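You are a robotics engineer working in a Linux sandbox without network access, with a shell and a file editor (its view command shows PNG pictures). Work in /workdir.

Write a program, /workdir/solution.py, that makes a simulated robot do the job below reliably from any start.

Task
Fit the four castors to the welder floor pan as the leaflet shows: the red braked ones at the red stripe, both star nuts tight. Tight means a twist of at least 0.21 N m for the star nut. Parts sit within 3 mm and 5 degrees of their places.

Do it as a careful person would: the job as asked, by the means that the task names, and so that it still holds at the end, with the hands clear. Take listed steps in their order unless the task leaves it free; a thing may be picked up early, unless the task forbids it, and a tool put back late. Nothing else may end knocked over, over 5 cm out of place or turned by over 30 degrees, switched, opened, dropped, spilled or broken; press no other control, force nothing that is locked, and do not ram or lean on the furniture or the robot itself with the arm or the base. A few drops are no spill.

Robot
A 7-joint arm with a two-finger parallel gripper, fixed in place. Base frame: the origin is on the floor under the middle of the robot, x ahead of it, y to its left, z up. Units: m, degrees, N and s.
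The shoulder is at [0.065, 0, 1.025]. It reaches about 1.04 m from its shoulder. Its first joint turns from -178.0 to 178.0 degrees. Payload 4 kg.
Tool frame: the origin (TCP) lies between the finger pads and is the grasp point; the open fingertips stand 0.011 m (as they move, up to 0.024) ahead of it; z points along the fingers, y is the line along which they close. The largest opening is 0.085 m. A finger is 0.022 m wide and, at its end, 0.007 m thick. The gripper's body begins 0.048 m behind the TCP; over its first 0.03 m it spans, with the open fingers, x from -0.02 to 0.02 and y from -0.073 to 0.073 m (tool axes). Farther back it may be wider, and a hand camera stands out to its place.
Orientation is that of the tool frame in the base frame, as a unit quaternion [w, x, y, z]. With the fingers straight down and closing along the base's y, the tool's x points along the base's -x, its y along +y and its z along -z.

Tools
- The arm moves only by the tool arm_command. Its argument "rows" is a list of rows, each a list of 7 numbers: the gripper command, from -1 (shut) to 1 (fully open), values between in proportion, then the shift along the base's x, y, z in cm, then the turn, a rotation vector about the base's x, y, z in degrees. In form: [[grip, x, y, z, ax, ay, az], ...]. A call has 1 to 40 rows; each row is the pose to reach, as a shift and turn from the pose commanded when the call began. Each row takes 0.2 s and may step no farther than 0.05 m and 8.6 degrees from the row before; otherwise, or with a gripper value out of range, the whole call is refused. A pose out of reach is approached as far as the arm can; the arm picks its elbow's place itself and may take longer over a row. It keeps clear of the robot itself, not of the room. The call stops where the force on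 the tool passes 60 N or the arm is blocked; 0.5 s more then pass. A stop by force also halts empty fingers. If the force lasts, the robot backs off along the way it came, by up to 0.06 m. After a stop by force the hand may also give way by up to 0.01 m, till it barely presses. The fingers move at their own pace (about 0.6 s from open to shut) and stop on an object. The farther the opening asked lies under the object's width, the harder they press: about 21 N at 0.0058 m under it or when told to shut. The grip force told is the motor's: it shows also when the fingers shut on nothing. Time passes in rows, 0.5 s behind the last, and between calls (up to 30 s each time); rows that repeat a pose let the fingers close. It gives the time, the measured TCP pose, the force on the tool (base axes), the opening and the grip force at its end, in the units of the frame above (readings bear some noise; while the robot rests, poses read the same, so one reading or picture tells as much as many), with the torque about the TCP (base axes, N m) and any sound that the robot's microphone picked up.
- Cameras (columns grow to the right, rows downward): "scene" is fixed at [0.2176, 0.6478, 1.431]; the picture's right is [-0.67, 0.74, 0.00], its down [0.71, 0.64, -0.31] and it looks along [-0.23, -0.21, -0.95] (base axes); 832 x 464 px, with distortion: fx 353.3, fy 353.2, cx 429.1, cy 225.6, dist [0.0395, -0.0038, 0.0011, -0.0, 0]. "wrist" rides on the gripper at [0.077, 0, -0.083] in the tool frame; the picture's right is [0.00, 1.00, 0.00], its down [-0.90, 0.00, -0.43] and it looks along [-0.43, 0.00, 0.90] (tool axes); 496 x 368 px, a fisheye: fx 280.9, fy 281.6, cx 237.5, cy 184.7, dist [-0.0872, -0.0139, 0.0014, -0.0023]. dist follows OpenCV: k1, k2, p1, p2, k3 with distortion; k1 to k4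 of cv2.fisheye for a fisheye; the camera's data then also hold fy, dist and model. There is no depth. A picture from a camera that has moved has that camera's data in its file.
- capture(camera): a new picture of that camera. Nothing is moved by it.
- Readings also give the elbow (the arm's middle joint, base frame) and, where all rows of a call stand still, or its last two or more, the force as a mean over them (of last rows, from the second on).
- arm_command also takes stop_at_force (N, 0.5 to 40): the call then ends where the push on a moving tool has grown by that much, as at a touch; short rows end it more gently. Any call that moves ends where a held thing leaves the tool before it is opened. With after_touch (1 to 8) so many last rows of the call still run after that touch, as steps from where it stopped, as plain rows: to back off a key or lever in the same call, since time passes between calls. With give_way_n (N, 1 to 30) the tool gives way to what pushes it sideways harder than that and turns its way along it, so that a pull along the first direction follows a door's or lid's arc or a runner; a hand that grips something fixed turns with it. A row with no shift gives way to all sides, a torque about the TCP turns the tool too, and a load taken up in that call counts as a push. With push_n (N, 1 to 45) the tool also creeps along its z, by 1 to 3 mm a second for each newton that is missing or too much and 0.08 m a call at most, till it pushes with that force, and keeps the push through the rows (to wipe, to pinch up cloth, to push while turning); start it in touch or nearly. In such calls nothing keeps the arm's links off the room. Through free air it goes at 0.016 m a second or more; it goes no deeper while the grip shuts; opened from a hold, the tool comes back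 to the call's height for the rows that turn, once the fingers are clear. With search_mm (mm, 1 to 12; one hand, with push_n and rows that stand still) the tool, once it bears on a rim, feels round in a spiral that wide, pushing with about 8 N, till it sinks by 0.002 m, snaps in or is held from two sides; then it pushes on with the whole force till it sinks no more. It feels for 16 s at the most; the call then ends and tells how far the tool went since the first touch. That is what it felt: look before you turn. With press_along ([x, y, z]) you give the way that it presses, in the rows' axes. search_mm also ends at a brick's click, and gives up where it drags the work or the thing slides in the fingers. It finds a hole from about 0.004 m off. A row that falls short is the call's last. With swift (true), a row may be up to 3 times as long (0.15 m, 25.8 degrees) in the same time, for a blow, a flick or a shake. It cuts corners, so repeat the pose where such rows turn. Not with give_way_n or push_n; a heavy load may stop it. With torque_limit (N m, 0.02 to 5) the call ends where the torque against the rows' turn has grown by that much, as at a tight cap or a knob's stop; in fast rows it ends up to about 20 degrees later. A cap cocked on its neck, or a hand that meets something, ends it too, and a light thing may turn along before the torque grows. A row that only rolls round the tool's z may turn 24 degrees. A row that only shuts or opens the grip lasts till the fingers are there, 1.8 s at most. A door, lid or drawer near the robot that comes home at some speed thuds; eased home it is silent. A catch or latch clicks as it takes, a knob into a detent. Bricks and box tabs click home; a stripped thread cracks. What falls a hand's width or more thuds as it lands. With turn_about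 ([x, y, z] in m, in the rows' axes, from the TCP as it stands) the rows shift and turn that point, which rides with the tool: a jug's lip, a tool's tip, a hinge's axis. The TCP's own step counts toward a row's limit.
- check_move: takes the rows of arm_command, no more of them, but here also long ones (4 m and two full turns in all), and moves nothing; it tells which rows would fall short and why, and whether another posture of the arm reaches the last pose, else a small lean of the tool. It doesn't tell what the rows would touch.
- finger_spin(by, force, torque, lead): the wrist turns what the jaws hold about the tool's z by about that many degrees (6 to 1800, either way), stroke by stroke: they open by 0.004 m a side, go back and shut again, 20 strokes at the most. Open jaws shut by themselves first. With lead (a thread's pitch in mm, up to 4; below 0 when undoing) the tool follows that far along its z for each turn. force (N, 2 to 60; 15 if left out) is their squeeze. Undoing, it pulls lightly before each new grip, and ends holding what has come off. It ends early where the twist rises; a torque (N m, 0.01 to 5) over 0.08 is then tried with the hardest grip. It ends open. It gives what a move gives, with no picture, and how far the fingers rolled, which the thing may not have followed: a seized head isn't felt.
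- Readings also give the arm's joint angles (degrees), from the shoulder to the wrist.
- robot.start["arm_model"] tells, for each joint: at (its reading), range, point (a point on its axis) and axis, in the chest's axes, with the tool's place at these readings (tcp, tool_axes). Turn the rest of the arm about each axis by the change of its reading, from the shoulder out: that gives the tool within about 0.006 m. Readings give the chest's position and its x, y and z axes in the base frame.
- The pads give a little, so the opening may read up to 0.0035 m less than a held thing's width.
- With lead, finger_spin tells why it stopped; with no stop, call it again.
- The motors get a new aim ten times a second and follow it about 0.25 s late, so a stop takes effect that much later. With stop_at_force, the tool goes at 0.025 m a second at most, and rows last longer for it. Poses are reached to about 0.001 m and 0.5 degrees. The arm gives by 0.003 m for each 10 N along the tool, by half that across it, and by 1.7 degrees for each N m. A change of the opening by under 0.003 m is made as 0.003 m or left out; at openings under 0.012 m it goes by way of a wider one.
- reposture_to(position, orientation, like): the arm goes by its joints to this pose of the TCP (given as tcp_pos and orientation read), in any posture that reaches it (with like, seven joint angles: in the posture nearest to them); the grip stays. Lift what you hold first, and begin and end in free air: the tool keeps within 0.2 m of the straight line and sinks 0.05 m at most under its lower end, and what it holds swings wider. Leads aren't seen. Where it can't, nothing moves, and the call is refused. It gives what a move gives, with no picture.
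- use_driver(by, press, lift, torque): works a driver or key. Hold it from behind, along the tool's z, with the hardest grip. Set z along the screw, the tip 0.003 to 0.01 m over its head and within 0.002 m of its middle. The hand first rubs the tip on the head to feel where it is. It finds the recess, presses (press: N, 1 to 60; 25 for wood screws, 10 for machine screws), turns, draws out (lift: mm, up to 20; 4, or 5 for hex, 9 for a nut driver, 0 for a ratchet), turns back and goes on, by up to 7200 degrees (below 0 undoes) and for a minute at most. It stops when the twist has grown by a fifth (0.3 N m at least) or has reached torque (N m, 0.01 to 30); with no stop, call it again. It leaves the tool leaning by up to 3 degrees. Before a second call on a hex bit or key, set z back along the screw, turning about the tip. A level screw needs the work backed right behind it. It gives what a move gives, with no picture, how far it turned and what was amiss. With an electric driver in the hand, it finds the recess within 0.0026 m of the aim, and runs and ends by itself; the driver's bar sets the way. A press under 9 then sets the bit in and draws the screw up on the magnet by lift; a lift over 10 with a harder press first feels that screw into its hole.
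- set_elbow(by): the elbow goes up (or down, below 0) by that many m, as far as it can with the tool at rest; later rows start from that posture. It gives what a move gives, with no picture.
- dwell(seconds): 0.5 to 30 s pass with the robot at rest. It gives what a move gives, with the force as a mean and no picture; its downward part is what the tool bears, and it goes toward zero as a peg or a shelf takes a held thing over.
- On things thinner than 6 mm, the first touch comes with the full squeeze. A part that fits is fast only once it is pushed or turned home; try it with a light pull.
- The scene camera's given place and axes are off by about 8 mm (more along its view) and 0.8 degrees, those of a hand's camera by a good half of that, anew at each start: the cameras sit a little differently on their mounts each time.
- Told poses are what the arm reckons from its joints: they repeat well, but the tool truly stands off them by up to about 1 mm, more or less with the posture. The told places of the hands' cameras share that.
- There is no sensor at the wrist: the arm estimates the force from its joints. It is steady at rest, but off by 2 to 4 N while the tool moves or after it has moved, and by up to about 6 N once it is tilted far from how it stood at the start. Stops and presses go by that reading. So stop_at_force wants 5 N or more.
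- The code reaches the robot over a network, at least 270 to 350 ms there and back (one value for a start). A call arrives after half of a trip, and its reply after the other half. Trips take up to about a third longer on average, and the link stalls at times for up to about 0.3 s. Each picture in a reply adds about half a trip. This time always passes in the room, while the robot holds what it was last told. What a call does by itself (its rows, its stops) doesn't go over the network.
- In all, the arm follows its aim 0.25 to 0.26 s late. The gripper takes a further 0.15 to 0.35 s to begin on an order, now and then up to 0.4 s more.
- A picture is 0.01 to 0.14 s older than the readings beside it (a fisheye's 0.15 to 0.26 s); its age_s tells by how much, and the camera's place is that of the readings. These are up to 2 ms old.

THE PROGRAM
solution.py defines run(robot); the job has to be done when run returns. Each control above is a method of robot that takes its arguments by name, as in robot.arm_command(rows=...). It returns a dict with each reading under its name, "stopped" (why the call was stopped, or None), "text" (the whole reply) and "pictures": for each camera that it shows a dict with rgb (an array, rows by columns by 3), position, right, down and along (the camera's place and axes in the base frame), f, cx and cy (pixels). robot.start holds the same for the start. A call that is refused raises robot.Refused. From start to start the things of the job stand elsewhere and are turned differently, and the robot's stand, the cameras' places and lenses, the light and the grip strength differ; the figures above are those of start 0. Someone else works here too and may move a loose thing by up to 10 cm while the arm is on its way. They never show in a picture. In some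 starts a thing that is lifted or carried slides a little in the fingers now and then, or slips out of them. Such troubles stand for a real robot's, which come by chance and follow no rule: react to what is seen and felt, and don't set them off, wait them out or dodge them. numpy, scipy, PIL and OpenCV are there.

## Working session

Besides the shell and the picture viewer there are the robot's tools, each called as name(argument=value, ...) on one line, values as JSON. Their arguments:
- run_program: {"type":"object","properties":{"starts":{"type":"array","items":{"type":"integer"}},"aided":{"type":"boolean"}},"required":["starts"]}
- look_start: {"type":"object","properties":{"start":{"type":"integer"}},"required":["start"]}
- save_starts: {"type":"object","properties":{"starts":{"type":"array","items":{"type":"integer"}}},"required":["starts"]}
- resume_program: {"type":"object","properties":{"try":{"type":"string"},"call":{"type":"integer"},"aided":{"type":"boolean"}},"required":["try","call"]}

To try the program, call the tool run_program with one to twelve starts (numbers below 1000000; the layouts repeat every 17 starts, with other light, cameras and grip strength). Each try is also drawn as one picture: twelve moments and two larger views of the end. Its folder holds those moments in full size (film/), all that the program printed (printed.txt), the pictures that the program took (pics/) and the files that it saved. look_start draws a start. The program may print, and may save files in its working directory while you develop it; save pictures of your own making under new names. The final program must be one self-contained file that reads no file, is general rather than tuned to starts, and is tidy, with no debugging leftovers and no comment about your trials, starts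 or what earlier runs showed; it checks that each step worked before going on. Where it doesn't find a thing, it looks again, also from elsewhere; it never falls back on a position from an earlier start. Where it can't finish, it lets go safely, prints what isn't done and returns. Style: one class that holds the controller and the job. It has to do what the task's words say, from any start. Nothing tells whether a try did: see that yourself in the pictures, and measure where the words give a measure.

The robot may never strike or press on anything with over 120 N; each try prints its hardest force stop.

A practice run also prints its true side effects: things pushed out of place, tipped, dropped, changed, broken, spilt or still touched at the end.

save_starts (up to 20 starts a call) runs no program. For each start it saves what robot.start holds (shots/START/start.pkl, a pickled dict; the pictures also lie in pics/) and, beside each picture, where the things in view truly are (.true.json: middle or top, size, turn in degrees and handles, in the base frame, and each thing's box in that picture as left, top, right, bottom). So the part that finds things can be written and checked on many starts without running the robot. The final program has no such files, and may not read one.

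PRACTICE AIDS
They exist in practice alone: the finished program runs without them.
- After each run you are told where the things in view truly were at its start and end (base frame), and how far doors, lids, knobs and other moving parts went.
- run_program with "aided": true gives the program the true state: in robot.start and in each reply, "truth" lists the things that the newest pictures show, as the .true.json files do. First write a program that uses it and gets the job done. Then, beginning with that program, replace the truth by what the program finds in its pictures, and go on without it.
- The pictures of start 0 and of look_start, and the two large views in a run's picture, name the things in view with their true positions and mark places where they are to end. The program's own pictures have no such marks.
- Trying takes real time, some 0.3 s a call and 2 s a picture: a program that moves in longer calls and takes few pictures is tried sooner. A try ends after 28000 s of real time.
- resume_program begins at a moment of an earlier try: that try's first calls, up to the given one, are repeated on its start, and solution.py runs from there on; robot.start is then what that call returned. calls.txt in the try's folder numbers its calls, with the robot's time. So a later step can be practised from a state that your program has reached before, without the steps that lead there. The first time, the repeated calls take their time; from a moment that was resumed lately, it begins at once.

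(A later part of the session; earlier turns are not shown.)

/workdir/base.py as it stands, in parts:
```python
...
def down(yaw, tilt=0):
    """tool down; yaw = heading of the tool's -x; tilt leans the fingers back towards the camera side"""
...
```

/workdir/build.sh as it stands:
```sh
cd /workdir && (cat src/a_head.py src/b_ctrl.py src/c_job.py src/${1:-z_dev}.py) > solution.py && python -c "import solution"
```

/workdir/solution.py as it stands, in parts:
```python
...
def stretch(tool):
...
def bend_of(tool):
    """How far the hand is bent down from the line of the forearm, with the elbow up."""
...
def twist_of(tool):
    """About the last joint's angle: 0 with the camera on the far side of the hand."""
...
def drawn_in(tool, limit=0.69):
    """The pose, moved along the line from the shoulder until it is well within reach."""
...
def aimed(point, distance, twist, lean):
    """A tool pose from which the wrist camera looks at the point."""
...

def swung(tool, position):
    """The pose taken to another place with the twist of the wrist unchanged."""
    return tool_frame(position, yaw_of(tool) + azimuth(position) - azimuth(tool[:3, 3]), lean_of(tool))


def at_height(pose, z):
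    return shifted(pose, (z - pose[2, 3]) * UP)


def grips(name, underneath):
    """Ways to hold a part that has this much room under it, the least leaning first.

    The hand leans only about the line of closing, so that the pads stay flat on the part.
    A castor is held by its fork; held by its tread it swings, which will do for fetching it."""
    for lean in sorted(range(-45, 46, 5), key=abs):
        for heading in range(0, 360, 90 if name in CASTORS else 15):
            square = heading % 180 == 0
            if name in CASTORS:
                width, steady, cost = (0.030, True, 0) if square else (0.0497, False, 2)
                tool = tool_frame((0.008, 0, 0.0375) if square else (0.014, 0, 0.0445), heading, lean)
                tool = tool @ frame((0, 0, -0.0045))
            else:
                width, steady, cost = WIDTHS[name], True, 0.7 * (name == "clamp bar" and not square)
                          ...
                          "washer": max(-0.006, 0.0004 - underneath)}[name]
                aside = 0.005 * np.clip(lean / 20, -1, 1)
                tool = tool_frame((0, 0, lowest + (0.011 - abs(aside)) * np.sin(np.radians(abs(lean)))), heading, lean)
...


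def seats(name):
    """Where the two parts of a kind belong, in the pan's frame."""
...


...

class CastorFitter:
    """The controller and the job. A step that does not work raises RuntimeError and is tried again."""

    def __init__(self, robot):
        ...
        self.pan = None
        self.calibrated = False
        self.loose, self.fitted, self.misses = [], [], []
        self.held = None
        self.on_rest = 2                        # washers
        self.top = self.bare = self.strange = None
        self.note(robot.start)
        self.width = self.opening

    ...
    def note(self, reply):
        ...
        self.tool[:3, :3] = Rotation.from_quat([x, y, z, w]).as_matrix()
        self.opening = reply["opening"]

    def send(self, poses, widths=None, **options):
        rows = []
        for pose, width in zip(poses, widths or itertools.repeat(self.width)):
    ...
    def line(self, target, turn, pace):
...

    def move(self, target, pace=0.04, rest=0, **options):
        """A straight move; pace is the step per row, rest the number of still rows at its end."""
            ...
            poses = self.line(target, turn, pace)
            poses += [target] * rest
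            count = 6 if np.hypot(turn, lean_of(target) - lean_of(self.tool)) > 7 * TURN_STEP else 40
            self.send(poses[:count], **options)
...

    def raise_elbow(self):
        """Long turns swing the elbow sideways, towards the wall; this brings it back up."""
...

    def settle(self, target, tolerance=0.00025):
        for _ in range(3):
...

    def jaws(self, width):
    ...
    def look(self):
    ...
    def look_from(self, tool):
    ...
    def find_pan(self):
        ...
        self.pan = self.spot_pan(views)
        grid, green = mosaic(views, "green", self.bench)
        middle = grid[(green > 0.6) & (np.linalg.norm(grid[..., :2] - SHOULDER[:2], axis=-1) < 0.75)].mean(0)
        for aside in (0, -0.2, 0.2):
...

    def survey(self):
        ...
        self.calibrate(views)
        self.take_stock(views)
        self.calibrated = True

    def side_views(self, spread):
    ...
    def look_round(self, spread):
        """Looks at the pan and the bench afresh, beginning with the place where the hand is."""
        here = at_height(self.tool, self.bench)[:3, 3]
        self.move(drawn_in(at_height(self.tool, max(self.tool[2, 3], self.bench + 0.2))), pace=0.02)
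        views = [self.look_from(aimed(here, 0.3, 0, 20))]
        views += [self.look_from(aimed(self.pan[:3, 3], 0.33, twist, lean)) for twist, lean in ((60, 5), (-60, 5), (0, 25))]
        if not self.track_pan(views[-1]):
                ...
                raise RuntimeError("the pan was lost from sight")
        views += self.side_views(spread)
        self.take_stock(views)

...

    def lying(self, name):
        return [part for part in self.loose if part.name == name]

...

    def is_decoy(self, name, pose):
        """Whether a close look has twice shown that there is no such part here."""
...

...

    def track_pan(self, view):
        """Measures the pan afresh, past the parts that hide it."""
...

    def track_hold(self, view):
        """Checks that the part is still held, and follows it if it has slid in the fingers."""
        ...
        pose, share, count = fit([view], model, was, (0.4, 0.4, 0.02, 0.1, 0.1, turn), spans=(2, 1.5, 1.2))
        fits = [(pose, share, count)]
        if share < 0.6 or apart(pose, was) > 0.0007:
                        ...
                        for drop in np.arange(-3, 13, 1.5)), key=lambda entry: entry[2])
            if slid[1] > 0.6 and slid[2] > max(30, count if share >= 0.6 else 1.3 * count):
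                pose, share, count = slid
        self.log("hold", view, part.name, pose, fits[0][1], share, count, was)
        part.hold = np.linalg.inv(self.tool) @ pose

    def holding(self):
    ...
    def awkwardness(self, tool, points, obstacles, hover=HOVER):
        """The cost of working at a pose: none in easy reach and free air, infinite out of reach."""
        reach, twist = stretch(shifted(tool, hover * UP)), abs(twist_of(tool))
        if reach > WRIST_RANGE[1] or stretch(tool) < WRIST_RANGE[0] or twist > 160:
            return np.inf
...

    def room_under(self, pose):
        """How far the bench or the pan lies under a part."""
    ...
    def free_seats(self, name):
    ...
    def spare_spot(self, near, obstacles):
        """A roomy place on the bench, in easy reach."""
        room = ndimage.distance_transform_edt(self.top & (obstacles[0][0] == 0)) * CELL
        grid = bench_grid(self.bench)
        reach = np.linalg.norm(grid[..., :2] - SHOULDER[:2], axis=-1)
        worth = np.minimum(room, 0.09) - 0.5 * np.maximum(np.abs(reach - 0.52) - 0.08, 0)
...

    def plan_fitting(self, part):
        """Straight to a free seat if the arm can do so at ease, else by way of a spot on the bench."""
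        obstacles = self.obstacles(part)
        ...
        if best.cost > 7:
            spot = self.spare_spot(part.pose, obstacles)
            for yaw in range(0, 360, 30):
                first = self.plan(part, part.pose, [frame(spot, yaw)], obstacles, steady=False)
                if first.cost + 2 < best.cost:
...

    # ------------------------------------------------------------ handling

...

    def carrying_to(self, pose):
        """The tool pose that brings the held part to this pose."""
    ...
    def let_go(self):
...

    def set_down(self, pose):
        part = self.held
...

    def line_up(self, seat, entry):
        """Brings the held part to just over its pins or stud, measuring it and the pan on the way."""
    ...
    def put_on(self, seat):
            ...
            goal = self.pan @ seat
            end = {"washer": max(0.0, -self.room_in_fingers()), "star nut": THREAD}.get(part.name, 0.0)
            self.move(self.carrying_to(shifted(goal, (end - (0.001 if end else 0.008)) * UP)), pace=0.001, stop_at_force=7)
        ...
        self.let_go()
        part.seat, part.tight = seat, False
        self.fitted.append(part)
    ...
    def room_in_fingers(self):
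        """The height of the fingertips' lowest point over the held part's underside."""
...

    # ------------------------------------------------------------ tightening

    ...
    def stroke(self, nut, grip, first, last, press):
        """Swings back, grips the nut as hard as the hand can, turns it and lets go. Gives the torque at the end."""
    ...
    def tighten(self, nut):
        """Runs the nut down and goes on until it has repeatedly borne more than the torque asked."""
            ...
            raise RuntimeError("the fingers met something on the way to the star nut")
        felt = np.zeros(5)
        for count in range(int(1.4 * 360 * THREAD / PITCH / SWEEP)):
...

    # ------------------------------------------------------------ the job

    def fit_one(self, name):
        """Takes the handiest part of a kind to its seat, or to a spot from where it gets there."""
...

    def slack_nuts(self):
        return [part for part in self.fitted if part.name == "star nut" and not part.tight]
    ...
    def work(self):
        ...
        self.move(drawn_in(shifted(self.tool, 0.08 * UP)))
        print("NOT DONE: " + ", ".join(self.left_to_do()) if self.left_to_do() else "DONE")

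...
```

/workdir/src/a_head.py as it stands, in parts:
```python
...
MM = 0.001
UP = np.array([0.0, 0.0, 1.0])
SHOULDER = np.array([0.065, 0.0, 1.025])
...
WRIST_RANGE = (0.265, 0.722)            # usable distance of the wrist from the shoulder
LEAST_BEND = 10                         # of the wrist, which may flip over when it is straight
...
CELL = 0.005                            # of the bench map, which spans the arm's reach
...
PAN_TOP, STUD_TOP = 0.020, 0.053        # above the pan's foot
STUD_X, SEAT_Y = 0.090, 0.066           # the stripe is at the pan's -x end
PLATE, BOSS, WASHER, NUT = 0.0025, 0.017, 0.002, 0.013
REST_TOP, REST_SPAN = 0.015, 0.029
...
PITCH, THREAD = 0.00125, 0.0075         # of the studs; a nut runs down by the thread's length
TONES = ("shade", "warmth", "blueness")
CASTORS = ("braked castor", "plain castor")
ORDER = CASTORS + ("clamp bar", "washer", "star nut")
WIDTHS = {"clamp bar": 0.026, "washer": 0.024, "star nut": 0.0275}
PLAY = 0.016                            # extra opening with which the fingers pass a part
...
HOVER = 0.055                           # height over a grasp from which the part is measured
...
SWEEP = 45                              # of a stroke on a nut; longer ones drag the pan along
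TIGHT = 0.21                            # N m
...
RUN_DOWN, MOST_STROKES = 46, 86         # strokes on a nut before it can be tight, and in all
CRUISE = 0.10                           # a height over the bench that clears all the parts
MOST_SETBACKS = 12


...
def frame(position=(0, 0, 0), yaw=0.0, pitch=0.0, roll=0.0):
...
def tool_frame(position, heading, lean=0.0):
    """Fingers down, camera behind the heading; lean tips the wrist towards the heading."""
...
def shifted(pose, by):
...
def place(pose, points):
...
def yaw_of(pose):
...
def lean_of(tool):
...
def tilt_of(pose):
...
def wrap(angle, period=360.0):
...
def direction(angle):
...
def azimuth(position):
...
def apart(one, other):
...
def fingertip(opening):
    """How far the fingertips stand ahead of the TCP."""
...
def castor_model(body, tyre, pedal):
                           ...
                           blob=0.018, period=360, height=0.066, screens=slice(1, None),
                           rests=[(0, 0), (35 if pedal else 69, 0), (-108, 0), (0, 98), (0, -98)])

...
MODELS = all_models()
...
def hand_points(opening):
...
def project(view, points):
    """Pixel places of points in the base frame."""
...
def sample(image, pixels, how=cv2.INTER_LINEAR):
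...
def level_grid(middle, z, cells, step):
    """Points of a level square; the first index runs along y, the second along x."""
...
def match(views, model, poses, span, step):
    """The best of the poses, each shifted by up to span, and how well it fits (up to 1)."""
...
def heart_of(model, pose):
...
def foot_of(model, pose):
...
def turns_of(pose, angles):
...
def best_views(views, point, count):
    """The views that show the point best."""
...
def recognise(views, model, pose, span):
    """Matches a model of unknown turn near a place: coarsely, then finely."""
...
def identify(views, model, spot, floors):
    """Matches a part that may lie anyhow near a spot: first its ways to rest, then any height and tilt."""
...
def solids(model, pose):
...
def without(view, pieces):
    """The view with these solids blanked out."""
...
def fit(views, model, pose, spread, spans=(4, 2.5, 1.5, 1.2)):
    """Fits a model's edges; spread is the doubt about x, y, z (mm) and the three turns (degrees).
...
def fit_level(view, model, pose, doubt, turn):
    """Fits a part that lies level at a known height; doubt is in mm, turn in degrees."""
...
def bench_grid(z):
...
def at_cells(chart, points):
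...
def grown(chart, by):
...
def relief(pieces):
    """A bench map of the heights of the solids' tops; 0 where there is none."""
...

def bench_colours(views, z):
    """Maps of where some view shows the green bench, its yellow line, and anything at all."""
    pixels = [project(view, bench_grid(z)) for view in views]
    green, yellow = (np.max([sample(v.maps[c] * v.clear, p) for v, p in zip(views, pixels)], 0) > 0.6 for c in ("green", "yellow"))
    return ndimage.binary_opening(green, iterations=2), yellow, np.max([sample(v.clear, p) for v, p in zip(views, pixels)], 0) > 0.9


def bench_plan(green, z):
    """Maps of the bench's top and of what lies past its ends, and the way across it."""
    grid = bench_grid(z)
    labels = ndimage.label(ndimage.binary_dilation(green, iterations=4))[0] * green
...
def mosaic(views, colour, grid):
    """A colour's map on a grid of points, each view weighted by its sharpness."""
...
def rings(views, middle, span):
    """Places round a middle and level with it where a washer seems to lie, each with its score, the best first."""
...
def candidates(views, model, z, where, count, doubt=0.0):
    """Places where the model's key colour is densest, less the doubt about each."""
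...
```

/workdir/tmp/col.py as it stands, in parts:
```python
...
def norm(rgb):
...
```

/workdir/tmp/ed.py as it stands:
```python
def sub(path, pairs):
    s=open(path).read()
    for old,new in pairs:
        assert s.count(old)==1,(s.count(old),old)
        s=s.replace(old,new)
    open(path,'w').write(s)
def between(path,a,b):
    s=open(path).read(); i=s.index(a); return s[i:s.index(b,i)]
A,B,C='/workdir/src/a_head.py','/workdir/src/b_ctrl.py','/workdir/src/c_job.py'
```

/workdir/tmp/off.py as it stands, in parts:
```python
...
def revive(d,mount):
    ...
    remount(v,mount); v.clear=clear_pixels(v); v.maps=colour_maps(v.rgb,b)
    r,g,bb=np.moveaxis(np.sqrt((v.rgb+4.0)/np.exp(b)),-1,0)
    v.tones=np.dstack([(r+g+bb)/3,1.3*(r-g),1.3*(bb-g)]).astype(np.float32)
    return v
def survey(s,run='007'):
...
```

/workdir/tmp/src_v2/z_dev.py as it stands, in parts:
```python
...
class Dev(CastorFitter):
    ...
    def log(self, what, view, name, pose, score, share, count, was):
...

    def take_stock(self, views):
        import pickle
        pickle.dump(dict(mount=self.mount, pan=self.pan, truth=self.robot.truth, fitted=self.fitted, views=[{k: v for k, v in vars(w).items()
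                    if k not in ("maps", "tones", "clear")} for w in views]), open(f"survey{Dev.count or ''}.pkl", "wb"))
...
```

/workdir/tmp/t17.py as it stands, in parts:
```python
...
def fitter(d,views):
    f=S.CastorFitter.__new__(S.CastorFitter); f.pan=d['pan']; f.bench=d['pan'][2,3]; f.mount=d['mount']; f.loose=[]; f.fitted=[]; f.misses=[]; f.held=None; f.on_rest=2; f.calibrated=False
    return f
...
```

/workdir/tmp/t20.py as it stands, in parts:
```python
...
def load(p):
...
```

```bash
cd /workdir && sed -n '/^def run/,$p' runs/022_start41/solution.py; cat runs/022_start41/log.txt 2>/dev/null | tail -12 | cut -c1-160; cat tmp/t24.py
```

```text
def run(robot):
    f = Dev(Spy(robot)); f.log = lambda *a: None; f.mount = np.array([0.004332690455324335, 0.005232531512246683, 0.004807490560171176, 0.004789280042880169, -0.0021140480798691706, 0.002735937813294579]); f.bench = 0.730270
    pose = frame([0.1093395294865248, 0.4899562909525574, 0.7301225913350736])
    def truth():
        f.look(); t = f.robot.truth; t = t["things"] if isinstance(t, dict) else t
        n = min((x for x in t if x["name"] == "wide washer"), key=lambda x: np.linalg.norm(x["centre"] - pose[:3, 3]))
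        return n["centre"], n["tilt"]
    yaw = yaw_of(f.tool); f.look()
    for mode, back, play in (("touch", 0.0, 0.005), ("touch", 0.001, 0.005), ("touch", 0.002, 0.005), ("touch", 0.0027, 0.005), ("push", 4, 0.005), ("touch", 0.002, 0.008)):
        f.width = 0.024 + 0.016
        grasp = lambda p: tool_frame(p[:3, 3] - fingertip(0.024) * -UP, yaw)
        f.move(shifted(grasp(pose), HOVER * UP), rest=2)
        pose = f.locate(f.look(), "washer", pose, 0.012)
        if pose is None: print("lost"); break
        f.jaws(0.024 + play)
        f.move(shifted(grasp(pose), 0.006 * UP), pace=0.01, rest=1)
        f.move(shifted(grasp(pose), -0.006 * UP), pace=0.001, stop_at_force=5)
        z0, f0 = (f.tool[2, 3] - grasp(pose)[2, 3]) / MM, f.reply["ft_force"][2]
        if mode == "touch":
            f.move(shifted(f.tool, back * UP), rest=1); f1 = f.reply["ft_force"][2]
            f.jaws(0.0); f.send([f.tool] * 2)
        else:
            f.send([f.tool] * 3, push_n=back); f1 = f.reply["ft_force"][2]
            f.width = 0.0; f.send([f.tool] * 5, push_n=back)
        z1, f2, op = (f.tool[2, 3] - grasp(pose)[2, 3]) / MM, f.reply["ft_force"][2], f.opening / MM
        f.move(shifted(f.tool, 0.03 * UP), pace=0.005)
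        f.move(shifted(f.tool, np.array([0.04, 0, 0.03]))); f.move(shifted(f.tool, np.array([-0.04, 0, -0.03])))
        c, tilt = truth()
        print(mode, back, play, "touch z %.1f f %.1f backed f %.1f shut z %.1f f %.1f open %.1f -> %.1f washer z %.3f under tcp %.1f tilt %d" % (z0, f0, f1, z1, f2, op, f.opening / MM, c[2], (f.tool[2, 3] - c[2]) / MM, tilt))
        f.move(shifted(grasp(pose), 0.001 * UP), pace=0.005); f.jaws(0.04)
# planner over recorded first surveys
from t20 import *
import glob
def sim(f):
    out=[]
    for name in S.ORDER:
        while f.free_seats(name):
            if not f.lying(name): out.append('NONE'); break
            way=min(map(f.plan_fitting,f.lying(name)),key=lambda w:w.cost)
            if way.grip is None: out.append(name[:2]+'XXX'); break
            out.append(f"{name[0]}{way.cost:.0f}"+(f"L{abs(S.lean_of(way.grip.tool)):.0f}" if abs(S.lean_of(way.grip.tool))>16 else '')+'s'*(way.seat is None))
            if way.seat is None: way.part.pose=way.goal
            else:
                f.loose=[p for p in f.loose if p is not way.part]; way.part.seat=way.seat; f.fitted.append(way.part)
            if len(out)>20: return 'LOOP '+' '.join(out)
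    return ' '.join(out)
if __name__=='__main__':
  seen=set()
  for p in sorted(glob.glob('/workdir/runs/018_start*/survey.pkl'))+sorted(glob.glob('/workdir/runs/014_start*/survey.pkl'))+sorted(glob.glob('/workdir/runs/017_start*/survey.pkl')):
    s=int(p.split('start')[1].split('/')[0])%17
    if s in seen: continue
    seen.add(s)
    d,views,f=load(p[14:-4]); f.take_stock(views); print(s,sim(f),flush=True)
```

```bash
cd /workdir/tmp && grep -n "bare" src_v2/a_head.py; python - <<'E'
from ed import *
sub(A,[
('(35 if pedal else 69, 0)','(69, 0)'),
('''CRUISE = 0.10                           # a height over the bench that clears all the parts
''','''CRUISE = 0.10                           # a height over the bench that clears all the parts
CLEARANCE = 0.025                       # between a carried part and what it passes over
'''),
('''WIDTHS = {''','''FORK, WHEEL, TREAD = 0.030, 0.020, 0.0497   # widths by which a castor may be held
WIDTHS = {'''),
(between(A,'def bench_colours(','def bench_plan('),'''def bench_colours(views, z):
    """Maps of where some view shows the bench's green, and of where it is bare: green or its yellow line."""
    pixels = [project(view, bench_grid(z)) for view in views]
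    green, yellow = (np.max([sample(v.maps[c] * v.clear, p) for v, p in zip(views, pixels)], 0) > 0.6
                     for c in ("green", "yellow"))
    green = ndimage.binary_opening(green, iterations=2)
    return green, ndimage.binary_opening(ndimage.binary_closing(green | yellow), iterations=2)


'''),
])
sub(B,[
('''                width, steady, cost = (0.030, True, 0) if square else (0.0497, False, 2)''','''                width, steady, cost = (FORK, True, 0) if square else (TREAD, False, 2)'''),
('''    for lean in sorted(range(-45, 46, 5), key=abs):
        for heading in range(0, 360, 90 if name in CASTORS else 15):''','''    flat = name == "washer" and underneath < WASHER
    for lean in sorted(range(-20, 21, 5) if flat else range(-45, 46, 5), key=abs):
        for heading in range(0, 360, 90 if name in CASTORS else 15):'''),
('''                aside = 0.005 * np.clip(lean / 20, -1, 1)''','''                aside = 0.008 * np.sign(lean) if flat else 0.005 * np.clip(lean / 20, -1, 1)'''),
('''def seats(name):''','''def righting_grips(name, pose, floor):
    """Ways to take a part that lies askew, each with the lean at which to set it down and the way it then hangs.

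    A castor swings upright under its wheel; what lies on its side is tipped most of the way back."""
    model, tilt = MODELS[name], tilt_of(pose)
    heart, yaw, ways = heart_of(model, pose), yaw_of(pose), []
    hanging = frame(heart, yaw) @ frame(np.negative(model.heart))
    if name in CASTORS and abs(pose[2, 1]) < 0.6:
        ways += [(yaw + turn, WHEEL, -0.015, 0, 2 + tilt / 20) for turn in (0, 180)]
        ways += [(yaw + turn, TREAD, 0.008, 0, 4) for turn in (90, 270) if tilt < 30]
    elif tilt < 40:
        ways += [(yaw + turn, WIDTHS[name], 0.003, 0, 1) for turn in range(0, 360, model.period or 15)]
    else:
        hanging, top = pose, np.degrees(np.arctan2(pose[1, 2], pose[0, 2]))
        width, past, change = (TREAD, 0.008, min(tilt - 15, 80)) if name in CASTORS else (WIDTHS[name], 0.004, 60)
        ways += [(top, width, past, -change, 1), (top + 180, width, past, change, 1)]
    for (heading, width, past, change, price), lean in itertools.product(ways, range(-55, 56, 5)):
        tool = tool_frame(heart, heading, lean) @ frame((0, 0, past - fingertip(width)))
        tool = shifted(tool, max(0, floor + 0.0025 - lowest_tip(tool, width)) * UP)
        yield SimpleNamespace(tool=tool, width=width, end=lean + change, hold=np.linalg.inv(tool) @ hanging,
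                              cost=price * (lean ** 2 + (lean + change) ** 2) / 2000)


def lowest_tip(tool, opening):
    return place(tool, np.array([(x, 0, fingertip(opening)) for x in (-0.011, 0.011)]))[:, 2].min()


def seats(name):'''),
('''class CastorFitter:''','''def bears(felt):
    """Whether the torques felt in the strokes show, beyond their noise, a nut that stands more than is asked."""
    latest = np.array(felt[RUN_DOWN:])[::-1]
    return bool(np.any((np.cumsum(latest - 0.05) > 0.4) & (np.cumsum(latest > TIGHT) >= 2)))


def new_part(name, pose=None, **more):
    """A loose part has a pose, a held one a hold in the tool's frame, a fitted one a seat in the pan's."""
    return SimpleNamespace(**{"name": name, "pose": pose, "askew": False, "felt": [], "tight": False, **more})


class CastorFitter:'''),
('''        self.on_rest = 2                        # washers
        self.top = self.bare = self.strange = None
''','''        self.last_held = None                   # where the hand last had a part
        self.outline = None                     # of the bench
        self.foreign, self.clutter = None, True # maps of what else lies on it: at first, and now
        self.strange = None                     # heights of that
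'''),
('''        self.opening = reply["opening"]
''','''        self.opening = reply["opening"]
        if self.held or self.last_held is None:
            self.last_held = self.tool[:3, 3]
'''),
('''    def move(self, target, pace=0.04, rest=0, **options):''','''    def move(self, target, pace=0.04, rest=0, skim=False, **options):'''),
('''            poses += [target] * rest
''','''            poses = self.skimming(poses) if skim else poses + [target] * rest
'''),
('''    def settle(self''','''    def unflip(self):
        """A wrist that has flipped over runs into its stops; this brings it back."""
        if abs(self.reply["joint angles"][4]) > 110:
            self.move(drawn_in(at_height(self.tool, self.bench + 0.25)), pace=0.02)
            tool = drawn_in(tool_frame(self.tool[:3, 3], yaw_of(self.tool)))
            x, y, z, w = Rotation.from_matrix(tool[:3, :3]).as_quat().tolist()
            self.note(self.robot.reposture_to(position=(tool[:3, 3] - self.skew).tolist(), orientation=[w, x, y, z],
                                              like=[float(azimuth(tool[:3, 3])), 35, 0, 90, 0, 55, float(twist_of(tool))]))

    def settle(self'''),
])
sub(C,[
('''        grid, green = mosaic(views, "green", self.bench)
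        middle = grid[(green > 0.6) &''','''        grid = bench_grid(self.bench)
        middle = grid[(mosaic(views, "green", grid) > 0.6) &'''),
('''        self.take_stock(views)
        self.calibrated = True
''','''        self.outline = bench_plan(bench_colours(views, self.bench)[0], self.bench)
        self.take_stock(views)
        self.foreign, self.calibrated = self.clutter, True
'''),
('''pace=0.02)
        views = [self.look_from(aimed(here''','''pace=0.02)
        self.unflip()
        views = [self.look_from(aimed(here'''),
(between(C,'''        views += self.side_views(spread)''','    def lying('),'''        return views + self.side_views(spread)

    def take_stock(self, views):
        """Finds the parts that stand as they should, and the heights of all else on the bench."""
        _, bare = bench_colours(views, self.bench)
        self.loose = [part for part in self.loose if not (part.askew or at_cells(bare, part.pose[:3, 3]))]
        for name in CASTORS + ("clamp bar", "washer rest", "star nut"):
            self.search(name, views, bare)
        self.find_washers(views)
        grid, known = bench_grid(self.bench), self.known()
        seen = np.max([sample(without(view, known).clear, project(view, grid)) for view in views], 0) > 0.9
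        self.clutter = np.where(seen, ~bare, self.clutter) & self.outline.top
        self.map_clutter()

    def map_clutter(self):
        """What is not a known part counts as an obstacle: the more of the bench it hides, the taller."""
        self.clutter = ndimage.binary_opening(self.clutter & (grown(relief(self.known()), 0.025) == 0))
        behind, rise = self.clutter, 0
        for step in range(30):
            behind = behind & ndimage.shift(self.clutter, step * self.outline.across[1::-1], order=0)
            rise = rise + 2 * CELL * behind
        heights = self.clutter * (self.bench + np.maximum(rise, 0.035))
        self.strange = np.where(self.outline.ends, 2.0, heights).astype(np.float32)

'''),
(between(C,'    def is_decoy(','    def track_pan('),'''    def forget(self, part):
        self.loose = [other for other in self.loose if other is not part]

    def missed(self, name, pose):
        """How often a part of this kind was sought here in vain."""
        return sum(kind == name and apart(pose, other) < 0.02 for kind, other in self.misses)

    def is_new(self, pose, gap=0.02):
        taken = [part.pose for part in self.loose] + [self.pan @ part.seat for part in self.fitted]
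        return all(apart(pose, other) > gap for other in taken)

    def doubt(self):
        """A bench map that grows with the distance beyond the ring in which the parts are laid out."""
        return np.maximum(np.linalg.norm(bench_grid(self.bench) - self.pan[:3, 3], axis=-1) - 0.36, 0)

    def search(self, name, views, bare):
        """Adds parts of this kind that stand upright on the bench to the loose ones."""
        model, missing, doubt, found = MODELS[name], self.missing(name), self.doubt(), []
        if not missing:
            return
        inland = (ndimage.binary_erosion if name in CASTORS else ndimage.binary_dilation)(self.outline.top, iterations=2)
        inland &= grown(bare.astype(np.uint8), model.blob + 0.5 * model.height) > 0
        for guess in candidates(views, model, self.bench, inland & (relief(self.known()) == 0), 18, 2 * doubt):
            sure = [pose for score, pose in found if score > 0.62]
            if len(sure) >= missing:
                break
            if any(apart(guess, pose) < 0.4 * model.blob + 0.6 * model.height for pose in sure):
                continue
            seeing = best_views(views, guess[:3, 3] + model.heart[2] * UP, 3)
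            score, pose = recognise(seeing, model, guess, 0.03 if name in CASTORS else 0.016)
            score -= 0.8 * at_cells(doubt, pose[:3, 3])
            alone = self.is_new(pose) and all(apart(pose, other) > 0.02 for _, other in found)
            if score > 0.5 and alone and at_cells(inland, pose[:3, 3]) and not self.missed(name, pose):
                found.append((score, pose))
        found.sort(key=lambda entry: -entry[0])
        self.loose += [new_part(name, pose, score=score) for score, pose in found[:missing]]

    def free_posts(self):
        """The places on the washers' rest that are free."""
        posts = [rest.pose @ frame((side * REST_SPAN, 0, REST_TOP)) for rest in self.lying("washer rest") for side in (-1, 1)]
        return [post[:3, 3] for post in posts if self.is_new(post)]

    def find_washers(self, views):
        """Looks on their rest and, for any that are not there, on the pan and on the bench."""
        fields = [(rest.pose[:3, 3] + REST_TOP * UP, 0.045, REST_TOP) for rest in self.lying("washer rest")]
        fields += [(self.pan[:3, 3] + PAN_TOP * UP, 0.17, 0), (self.pan[:3, 3], 0.42, 0)]
        for middle, span, room in fields:
            for score, pose in rings(views, middle, span) if self.missing("washer") else []:
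                likely = score > 0.58 and abs(self.room_under(pose) - room) < 0.002 and self.missed("washer", pose) < 3
                if likely and self.is_new(pose, 0.012) and self.missing("washer"):
                    self.loose.append(new_part("washer", pose, score=score))

    def past_parts(self, view, name):
        """The view without the known parts, and without the pan's stripe if that could pass for this one."""
        pan = solids(MODELS["pan"], self.pan)
        return without(view, self.known()[len(pan):] + pan[1:2] * (MODELS[name].key == "red"))

    def hunt(self, name, views):
        """Takes a close look at the likeliest places for a part that may have fallen anyhow."""
        floor = np.maximum(relief(solids(MODELS["pan"], self.pan)[:1]), self.bench)
        doubt = 2 * self.doubt() + 0.3 * self.foreign + np.linalg.norm(bench_grid(0)[..., :2] - self.last_held[:2], axis=-1)
        guesses = candidates([self.past_parts(view, name) for view in views], MODELS[name], floor, self.outline.top, 20, doubt)
        found = []
        while guesses and len(found) < 3 and all(part.score < 0.55 for part in found):
            guess = guesses[0]
            guesses = [other for other in guesses if apart(other, guess) > 0.03]
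            if self.missed(name, guess) < 4:
                found.append(self.inspect(name, guess[:3, 3]))
                self.misses += [(name, guess)] * 2 * (found[-1].score < 0.55)
        self.admit(found)

    def admit(self, found):
        """Adds the best of the inspected parts to the loose ones, if it is credible."""
        self.loose += sorted((part for part in found if part.score > 0.33), key=lambda part: -part.score)[:1]
        self.map_clutter()

    def inspect(self, name, spot):
        """Looks from three sides at a part that may lie anyhow near a spot on the bench or the pan."""
        model, heart = MODELS[name], spot + 0.7 * MODELS[name].heart[2] * UP
        views = [self.past_parts(self.look_from(self.cruising(aimed(heart, 0.22, twist, lean))), name)
                 for twist, lean in ((70, 0), (-70, 0), (0, 20))]
        score, pose = recognise(views, model, frame(np.r_[spot[:2], self.bench]), 0.03)
        askew = score < 0.6 or self.room_under(pose) < -0.002 or self.missed(name, pose) > 1
        if askew:
            under = np.maximum(at_cells(relief(self.known()), level_grid(spot, 0, 1, 0.02)), self.bench)
            score, pose = identify(views, model, heart, np.unique(under.round(3))[:2])
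        self.inspected(name, views, score, pose, askew)
        return new_part(name, pose, askew=askew, score=score - 0.25 * at_cells(self.foreign, heart_of(model, pose)))

    def locate(self, view, name, pose, span):
        """Measures a part at a known height near a pose; None if the view does not show it there."""
        model, was = MODELS[name], pose
        if name == "washer":
            score, pose = (rings([view], pose[:3, 3], span) + [(0, pose)])[0]
        else:
            score, pose = match([view], model, turns_of(pose, np.arange(-12, 13, 3) if model.period else [0]), span, 0.001)
        pose, share, count = fit_level(view, model, pose, 2, 3)
        self.log("measure", view, name, pose, score, share, count, was)
        return frame(pose[:3, 3], yaw_of(pose)) if min(score, share) > 0.35 and score + share > 1.05 else None

'''),
(between(C,'''        fits = [(pose, share, count)]''','''            if slid[1] > 0.6'''),'''        first = share
        if share < 0.6 or apart(pose, was) > 0.0007:
            starts = [shifted(was, slide * MM * way) for slide in np.arange(-3, 13, 1.5) for way in (-UP, self.tool[:3, 2])]
            starts += turns_of(was, (-12, -8, -4, 4, 8, 12) * bool(model.period))
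            slid = max((fit([view], model, start, (0.3, 0.3, 1, 0.1, 0.1, turn), spans=(2, 1.5, 1.2)) for start in starts),
                       key=lambda entry: entry[2])
'''),
('fits[0][1], share, count, was)','first, share, count, was)'),
('''        if reach > WRIST_RANGE[1] or stretch(tool) < WRIST_RANGE[0] or twist > 160:''','''        if reach > WRIST_RANGE[1] or stretch(tool) < WRIST_RANGE[0] or twist > 160 or bend_of(tool) < LEAST_BEND:'''),
('distance_transform_edt(self.top &','distance_transform_edt(self.outline.top &'),
('''else by way of a spot on the bench."""''','''else by way of a spot on the bench or the rest."""'''),
('''            spot = self.spare_spot(part.pose, obstacles)
            for yaw in range(0, 360, 30):
''','''            spots = self.free_posts() if part.name == "washer" else [self.spare_spot(part.pose, obstacles)]
            for spot, yaw in itertools.product(spots, range(0, 360, 30)):
'''),
(between(C,'    # ------------------------------------------------------------ handling','    def carrying_to('),'''    def plan_righting(self, part):
        """The cheapest grip on a part that lies askew, and the tool pose at which it is to be set down."""
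        model, obstacles, ways = MODELS[part.name], self.obstacles(part), []
        spot, heart = self.spare_spot(part.pose, obstacles), heart_of(model, part.pose)
        floor = max(foot_of(model, part.pose), heart[2] - self.room_under(frame(heart)))
        for grip in righting_grips(part.name, part.pose, floor):
            points = hand_points(grip.width + PLAY)
            cost = grip.cost + self.awkwardness(grip.tool, points, obstacles)
            for twist in range(-90, 91, 45) if cost < 30 else []:
                end = tool_frame(spot, azimuth(spot) - 180 + twist, grip.end)
                end = shifted(end, spot - np.r_[heart_of(model, end @ grip.hold)[:2], foot_of(model, end @ grip.hold)])
                ways.append((cost + self.awkwardness(shifted(end, 0.003 * UP), points, obstacles), grip, end))
        cost, grip, end = min(ways + [(30, None, None)], key=lambda way: way[0])
        if grip is None:
            raise RuntimeError(f"the fallen {part.name} cannot be reached")
        print("righting: cost", round(cost, 1), "width", grip.width, "leans", round(lean_of(grip.tool)), grip.end)
        return grip, end

    # ------------------------------------------------------------ handling

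    def hand_and_load(self):
        return np.vstack([hand_points(self.opening)] + (solids(MODELS[self.held.name], self.held.hold) if self.held else []))

    def cruising(self, tool):
        """The pose raised until the hand and what it holds pass over all the parts."""
        lowest = place(tool, self.hand_and_load())[:, 2].min()
        return drawn_in(shifted(tool, max(0, self.bench + CRUISE - lowest) * UP), WRIST_RANGE[1])

    def skimming(self, poses):
        """The path, led no higher than is needed to clear what stands under it."""
        heights = grown(np.maximum(self.strange, relief(self.known())), 0.025)
        heights = np.clip(heights + CLEARANCE, self.bench + 0.03, self.bench + CRUISE)
        poses, body, now = [self.tool] + poses, self.hand_and_load(), self.tool[2, 3]
        needs = [pose[2, 3] + (at_cells(heights, place(pose, body)) - place(pose, body)[:, 2]).max() for pose in poses]
        gaps = np.abs(np.subtract.outer(range(len(poses)), range(len(poses))))
        levels = np.maximum((needs - 0.015 * np.maximum(gaps - 1, 0)).max(1), now - 0.015 * gaps[0])
        rise = np.linspace(now, levels[0], int(np.ceil((levels[0] - now) / 0.02)) + 1)[1:]
        return [at_height(self.tool, z) for z in rise] + list(map(at_height, poses[1:], levels[1:]))

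    def travel(self, target):
        """Goes to above the target; long turns are made in the middle of the reach, with little lean."""
        self.unflip()
        stops, loaded = [self.tool, target], self.held is not None
        if abs(twist_of(target) - twist_of(self.tool)) > 50:
            hub = SHOULDER + 0.5 * direction(azimuth(self.pan[:3, 3]))
            stops[1:1] = [swung(pose, np.r_[hub[:2], pose[2, 3]], 15) for pose in stops]
        for stop in map(self.cruising, stops[loaded:]):
            if not self.move(stop, pace=0.03, skim=loaded):
                raise RuntimeError(f"the arm did not get through ({self.reply['stopped']})")
            self.raise_elbow()

    def hover(self, target, width):
        self.width = width + PLAY
        self.travel(shifted(target, HOVER * UP))
        self.move(shifted(target, HOVER * UP), rest=2)

    def grasp(self, part, target, width):
        """Goes down round the part and shuts the fingers; for a washer that lies flat they slide on the ground."""
        self.move(shifted(target, 0.04 * UP))
        if part.name == "washer" and self.room_under(part.pose) < WASHER:
            self.jaws(width + 0.005)
            self.move(shifted(target, 0.006 * UP), pace=0.01, rest=1, stop_at_force=10)
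            self.move(shifted(target, -0.006 * UP), pace=0.001, stop_at_force=5)
            self.send([self.tool] * 3, push_n=4)
            self.width = 0.0
            self.send([self.tool] * 5, push_n=4)
        else:
            if self.move(target, pace=0.005, rest=1, stop_at_force=10):
                self.settle(target)
            elif not part.askew or self.tool[2, 3] > target[2, 3] + 0.005:
                raise RuntimeError(f"the fingers met something on the way to the {part.name}")
            self.jaws(0.0)
            self.send([self.tool] * 2)
        if abs(self.opening - width) > (0.011 if part.askew else 0.004):
            raise RuntimeError(f"the fingers missed the {part.name}")

    def lift(self, part, hold):
        self.held, part.hold, part.width = part, hold, self.opening
        if not self.move(shifted(self.tool, 0.03 * UP), pace=0.01):
            raise RuntimeError(f"the {part.name} could not be lifted ({self.reply['stopped']})")

    def pick(self, part, grip):
        """Measures a part from close by, grips it, sees how it lies in the fingers, and lifts it."""
        self.hover(part.pose @ grip.tool, grip.width)
        self.forget(part)
        self.misses.append((part.name, part.pose))
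        pose = self.locate(self.look(), part.name, part.pose, 0.01)
        if pose is None:
            raise RuntimeError(f"the {part.name} is not where it was")
        self.grasp(part, pose @ grip.tool, grip.width)
        self.misses.pop()
        view, was = self.look(), pose
        pose, share, count = fit_level(view, MODELS[part.name], pose, 1.5, 2)
        self.log("grasp", view, part.name, pose, self.opening, share, count, was)
        self.lift(part, np.linalg.inv(self.tool) @ pose)

    def set_right(self, part):
        """Takes a part that lies askew to a clear spot on the bench and stands it up there."""
        grip, end = self.plan_righting(part)
        self.hover(grip.tool, grip.width)
        self.forget(part)
        self.grasp(part, grip.tool, grip.width)
        self.lift(part, grip.hold)
        self.travel(end)
        self.lower_to(shifted(end, -0.006 * UP))
        self.admit([self.inspect(part.name, np.r_[heart_of(MODELS[part.name], end @ grip.hold)[:2], self.bench])])

'''),
(between(C,'    def set_down(','    def line_up('),'''    def lower_to(self, tool):
        """Goes down until the held part touches, and lets go."""
        self.move(shifted(tool, 0.026 * UP))
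        self.move(tool, pace=0.002, stop_at_force=7)
        self.let_go()

    def set_down(self, pose):
        part = self.held
        self.travel(self.carrying_to(pose))
        self.send([self.tool] * 2)
        self.track_hold(self.look())
        self.lower_to(self.carrying_to(shifted(pose, -0.001 * UP)))
        self.loose.append(new_part(part.name, pose))

    def put_by(self):
        """Sets the held part down where it can be taken afresh: a washer on its rest, all else on the bench."""
        spot = (self.free_posts() * (self.held.name == "washer") + [self.spare_spot(self.tool, self.obstacles())])[0]
        self.set_down(frame(spot, yaw_of(tool_frame(spot, azimuth(spot) - 180) @ self.held.hold)))

'''),
('''            end = {"washer": max(0.0, -self.room_in_fingers()), "star nut"''','''            overhang = (self.tool @ part.hold)[2, 3] - lowest_tip(self.tool, self.opening)
            end = {"washer": max(0.0, overhang), "star nut"'''),
(between(C,'''        part.seat, part.tight = seat, False''','    # ------------------------------------------------------------ tightening'),'''        if not self.confirm(self.look(), part.name, seat):
            raise RuntimeError(f"the {part.name} does not sit in its place")

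    def confirm(self, view, name, seat):
        """Counts a part as fitted if the view shows it at the seat."""
        part = new_part(name, seat=seat)
        self.fitted.append(part)
        if self.sits(view, part, THREAD * (name == "star nut")):
            return True
        self.fitted.pop()
        return False

    def sits(self, view, part, raised=0.0):
        self.track_pan(view)
        model, expected = MODELS[part.name], shifted(self.pan @ part.seat, raised * UP)
        pose, share, count = fit_level(view, model, expected, 2, 3)
        score, _ = match([view], model, [pose], 0, 0.001)
        self.log("sits", view, part.name, pose, score, share, count, expected)
        turned = abs(wrap(yaw_of(pose) - yaw_of(expected)))
        return score > 0.15 and share > 0.35 and apart(pose, expected) < 0.002 and turned < 3

'''),
(between(C,'''        felt = np.zeros(5)''','''    # ------------------------------------------------------------ the job'''),'''        sweep = SWEEP
        while not bears(nut.felt):
            count = len(nut.felt)
            if count >= MOST_STROKES:
                raise RuntimeError("the star nut does not get tight")
            if count % 6 == 5:
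                self.raise_elbow()
                if not self.track_pan(self.look()):
                    raise RuntimeError("the pan is not where it was")
            nut.felt.append(self.stroke(nut, grip, first, first - sweep, 0.001 * (count < 4)))
            if count > RUN_DOWN and nut.felt[-1] < TIGHT:       # the pads hold best on some parts of the lobes
                sweep = sweep - 5 if sweep > 25 else SWEEP
        print("TURNED", len(nut.felt), np.round(nut.felt[RUN_DOWN - 3:], 2))
        self.move(shifted(self.tool, HOVER * UP), pace=0.015, rest=2)
        nut.tight = self.sits(self.look(), nut)
        if not nut.tight:
            nut.felt = [0.0] * len(nut.felt)
            raise RuntimeError("the star nut is stiff but not down")

'''),
(between(C,'    def slack_nuts(','        print("NOT DONE'),'''    def next_kind(self):
        return next((name for name in ORDER if self.free_seats(name)), None)

    def slack_nuts(self):
        return [part for part in self.fitted if part.name == "star nut" and not part.tight]

    def left_to_do(self):
        return ([f"fit a {name}" for name in ORDER for _ in self.free_seats(name)]
                + ["tighten a star nut"] * len(self.slack_nuts() + self.free_seats("star nut")))

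    def free_hand(self):
        """Opens the fingers unless they hold a loose part."""
        if not self.holding():
            self.held = None
            self.jaws(max(self.opening, WIDTHS["washer"]) + PLAY / 2)

    def recover(self):
        """After a setback: frees the hand, and finds out how things stand."""
        self.free_hand()
        views = self.look_round(1 + 0.4 * (self.setbacks % 3 == 2))
        self.take_stock(views)
        if self.held:
            self.put_by()
        name = self.next_kind()
        for seat in self.free_seats(name) if name else []:
            if self.missing(name) and apart(self.pan @ seat, frame(self.last_held)) < 0.04:
                self.confirm(self.look_from(self.cruising(aimed((self.pan @ seat)[:3, 3], 0.17, 0, 15))), name, seat)
        if name and name != "washer" and self.missing(name):
            self.hunt(name, views)

    def next_step(self):
        """The step that is due, or None if there is nothing more that can be done."""
        fallen = [part for part in self.loose if part.askew]
        nuts = [nut for nut in self.slack_nuts() if len(nut.felt) < MOST_STROKES]
        if not self.calibrated:
            return self.survey
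        if self.astray:
            return self.recover
        if fallen:
            return lambda: self.set_right(fallen[0])
        if nuts:
            return lambda: self.tighten(nuts[0])
        return (lambda: self.fit_one(self.next_kind())) if self.next_kind() else None

    def attempt(self, step):
        try:
            step()
            self.astray = False
        except (RuntimeError, ValueError, cv2.error, self.robot.Refused) as problem:
            print("SETBACK", round(self.reply["time_s"]), problem)
            self.setbacks, self.astray = self.setbacks + 1, True

    def withdraw(self):
        """Sets down whatever is still held, right where it is, and lifts the hand clear."""
        self.free_hand()
        if self.held:
            self.move(at_height(self.tool, self.bench), pace=0.005, stop_at_force=7)
            self.let_go()
        self.move(drawn_in(shifted(self.tool, 0.08 * UP)))

    def work(self):
        for _ in range(MOST_STEPS):
            step = self.next_step()
            if step is None or self.setbacks >= MOST_SETBACKS:
                break
            self.attempt(step)
        if self.holding():
            self.attempt(self.put_by)
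        self.attempt(self.withdraw)
'''),
])
sub(A,[('MOST_SETBACKS = 12','MOST_STEPS, MOST_SETBACKS = 70, 14')])
sub(B,[('''        self.calibrated = False
''','''        self.calibrated = self.astray = False
        self.setbacks = 0
'''),
(between(B,'def swung(','def at_height'),'''def swung(tool, position, most):
    """The pose taken to another place with the twist of the wrist unchanged and a lean of at most so much."""
    heading = yaw_of(tool) + azimuth(position) - azimuth(tool[:3, 3])
    return tool_frame(position, heading, np.clip(lean_of(tool), -most, most))


''')])
sub('/workdir/src/z_dev.py',[('''    def take_stock(self, views):''','''    def inspected(self, name, views, score, pose, askew):
        import pickle
        Dev.count += 1
        t = self.robot.truth
        t = (t["things"] if isinstance(t, dict) else t) or []
        heart = heart_of(MODELS[name], pose)
        near = sorted((x for x in t if x["name"] == name + " wheel" * (name in CASTORS)), key=lambda x: np.linalg.norm(x["centre"] - heart))
        body = sorted((x for x in t if x["name"] == name), key=lambda x: np.linalg.norm(x["centre"] - heart))
        err = f"err {((heart - near[0]['centre']) / MM).round(1)} true tilt {body[0]['tilt'] if body else None}" if near else ""
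        print(f"INSPECT {Dev.count} t{self.reply['time_s']:.0f} {name[:6]} sc {score:.2f} askew {askew} tilt {tilt_of(pose):.0f} foot {(foot_of(MODELS[name], pose) - self.bench) / MM:.0f} {err}")
        pickle.dump(dict(name=name, pose=pose, mount=self.mount, pan=self.pan, bench=self.bench, truth=t, fitted=self.fitted, loose=self.loose,
                         views=[{k: v for k, v in vars(w).items() if k not in ("maps", "tones", "clear")} for w in views]), open(f"insp{Dev.count:03d}.pkl", "wb"))

    def take_stock(self, views):'''),
("fitted=self.fitted, views=","fitted=self.fitted, loose=self.loose, misses=self.misses, last_held=self.last_held, views=")])
s=open('off.py').read()
s=s.replace("""    r,g,bb=np.moveaxis(np.sqrt((v.rgb+4.0)/np.exp(b)),-1,0)
    v.tones=np.dstack([(r+g+bb)/3,1.3*(r-g),1.3*(bb-g)]).astype(np.float32)
""","    v.tones=np.dstack([v.maps[t] for t in TONES])\n")
open('off.py','w').write(s)
s=open('t17.py').read()
s=s.replace("f.on_rest=2; f.calibrated=False","f.calibrated=False; f.clutter=True; f.outline=bench_plan(bench_colours(views,f.bench)[0],f.bench)")
open('t17.py','w').write(s)
E
cd .. && sh build.sh && python -m pyflakes solution.py; cat tmp/t20.py
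```

```text
512:    """Maps of the bench's top, of what lies past its ends and of its bare parts, and the way across it."""
529:    bare = ndimage.binary_opening(ndimage.binary_closing(solid | yellow), iterations=2)
530:    return top, ends, bare, across
from t17 import *
def load(p):
    d=pickle.load(open('/workdir/runs/'+p+'.pkl','rb')); views=[revive(w,d['mount']) for w in d['views']]
    f=fitter(d,views); f.fitted=d['fitted']; f.calibrated='survey'!=p.split('/')[1]; f.on_rest=max(0,2-sum(q.name=='washer' for q in f.fitted))
    return d,views,f
def chart(f,views,c,half=0.33):
    g=S.level_grid(c,f.bench,165,half/165); tot=0;seen=1e-6
    for v in views:
        px=S.project(v,g); w=S.sample(v.clear,px)*S.sharpness(v,g)**2; tot=tot+w[...,None]*S.sample(v.rgb,px); seen=seen+w
    im=(tot/seen[...,None]).astype(np.uint8); st=S.at_cells(f.strange,g)
    e=(st>0)&~ndimage.binary_erosion(st>0); im[e]=(255,0,255)
    for p in f.loose:
        x,y=((p.pose[:2,3]-c[:2])/(half/165)+165).astype(int); cv2.circle(im,(x,y),9,(0,255,255),1)
    return cv2.resize(im[::-1],None,fx=1.5,fy=1.5)
if __name__=='__main__':
  ims=[]
  for p in sys.argv[1:]:
    d,views,f=load(p); f.take_stock(views)
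    print(p,[(q.name[:6],round(q.score,2),q.pose[:2,3].round(3).tolist()) for q in f.loose if 'nut' in q.name or 'rest' in q.name])
    ims.append(chart(f,views,f.pan[:3,3]))
  ims+=[ims[0]*0]*(-len(ims)%3)
  cv2.imwrite('m.png',np.vstack([np.hstack(ims[i:i+3]) for i in range(0,len(ims),3)])[...,::-1])
python3.13: No module named pyflakes
```

```bash
cd /workdir/tmp && python - <<'E'
from ed import *
sub(C,[('REST_TOP * UP, 0.045, REST_TOP)','REST_TOP * UP, 0.09, REST_TOP)')])
E
cd .. && sh build.sh && cd tmp && cat > t30.py <<'E'
from off import *
import glob, collections
R=collections.defaultdict(list)
for f in sorted(glob.glob('/workdir/runs/018_start*/v*.pkl')):
    d=pickle.load(open(f,'rb')); m=MODELS[d['name']]
    if d['what']=='sits':
        v=revive(d['view'],d['mount']); pose,sh,n=fit_level(v,m,d['was'],2,3); sc,_=match([v],m,[pose],0,0.001)
        R[d['name']].append((sc,sh,apart(pose,d['was'])/MM,abs(wrap(yaw_of(pose)-yaw_of(d['was']))),n))
        nxt={'clamp bar':('washer',BOSS),'washer':('star nut',WASHER+THREAD)}.get(d['name'])
        if nxt:
            e=shifted(d['was'],nxt[1]*UP); m=MODELS[nxt[0]]; pose,sh,n=fit_level(v,m,e,2,3); sc,_=match([v],m,[pose],0,0.001)
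            R['NO '+nxt[0]].append((sc,sh,apart(pose,e)/MM,0,n))
        if d['name']=='braked castor':
            for nm,seat in (('plain castor',frame((STUD_X,SEAT_Y,PAN_TOP),90)),('clamp bar',frame((-STUD_X,0,PAN_TOP+PLATE),92))):
                e=d['pan']@seat; m=MODELS[nm]; pose,sh,n=fit_level(v,m,e,2,3); sc,_=match([v],m,[pose],0,0.001); R['NO '+nm].append((sc,sh,apart(pose,e)/MM,0,n))
        if d['name']=='plain castor':
            e=d['pan']@frame((STUD_X,-np.sign(place(np.linalg.inv(d['pan']),d['was'][:3,3])[1])*SEAT_Y,PAN_TOP),90); m=MODELS['braked castor']
np.set_printoptions(suppress=True,precision=2)
for k,v in R.items(): print(k,len(v),'min',np.min(v,0),'p10',np.percentile(v,10,0),'max',np.max(v,0))
E
(OMP_NUM_THREADS=1 python t17.py 018 > o1.txt 2>&1 & OMP_NUM_THREADS=1 python t30.py > o2.txt 2>&1; wait; cat o1.txt o2.txt)
```

```text
018_start34 11 br0.77 br0.76 pl0.72 pl0.69 cl0.75 cl0.69 wa0.79 st0.70 st0.62 wa0.79 wa0.79
018_start35 11 br0.75 br0.68 pl0.66 pl0.63 cl0.72 cl0.68 wa0.66!-1000 st0.66 st0.52 wa0.80 wa0.79
018_start36 11 br0.75 br0.74 pl0.77 pl0.75 cl0.80 cl0.65 wa0.77 st0.75 st0.68 wa0.80 wa0.79
018_start37 11 br0.77 br0.73 pl0.74 pl0.70 cl0.77 cl0.71 wa0.80 st0.70 st0.65 wa0.79 wa0.79
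018_start38 11 br0.75 br0.75 pl0.71 pl0.70 cl0.73 cl0.69 wa0.79 st0.68 st0.51 wa0.81 wa0.79
018_start39 11 br0.76 br0.69 pl0.72 pl0.72 cl0.79 cl0.65 wa0.74 st0.61 st0.57 wa0.81 wa0.81
018_start40 10 br0.73 br0.70 pl0.69 pl0.63 cl0.71 cl0.64 wa0.79 st0.54 wa0.80 wa0.79
018_start41 11 br0.75 br0.74 pl0.67 pl0.62 cl0.64 cl0.63 wa0.70!-1000 st0.71 st0.54 wa0.80 wa0.79
018_start42 11 br0.73 br0.71 pl0.70 pl0.68 cl0.76 cl0.60 wa0.79 st0.64 st0.62 wa0.80 wa0.80
018_start43 11 br0.74 br0.71 pl0.72 pl0.72 cl0.71 cl0.55 wa0.77 st0.71 st0.66 wa0.81 wa0.79
018_start44 10 br0.74 br0.68 pl0.79 pl0.72 cl0.78 cl0.71 wa0.78 st0.66 wa0.78 wa0.78
018_start45 10 br0.74 br0.73 pl0.72 pl0.69 cl0.82 cl0.61 wa0.78 st0.75 wa0.79 wa0.79
Traceback (most recent call last):
  File "/workdir/tmp/t30.py", line 11, in <module>
    e=shifted(d['was'],nxt[1]*UP); m=MODELS[nxt[0]]; pose,sh,n=fit_level(v,m,e,2,3); sc,_=match([v],m,[pose],0,0.001)
                                                                                          ~~~~~^^^^^^^^^^^^^^^^^^^^^^
  File "/workdir/src/a_head.py", line 340, in match
    cells = int((1.1 * extent + 0.8 * model.height) / step) + 4
                                      ^^^^^^^^^^^^
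AttributeError: 'types.SimpleNamespace' object has no attribute 'height'
```

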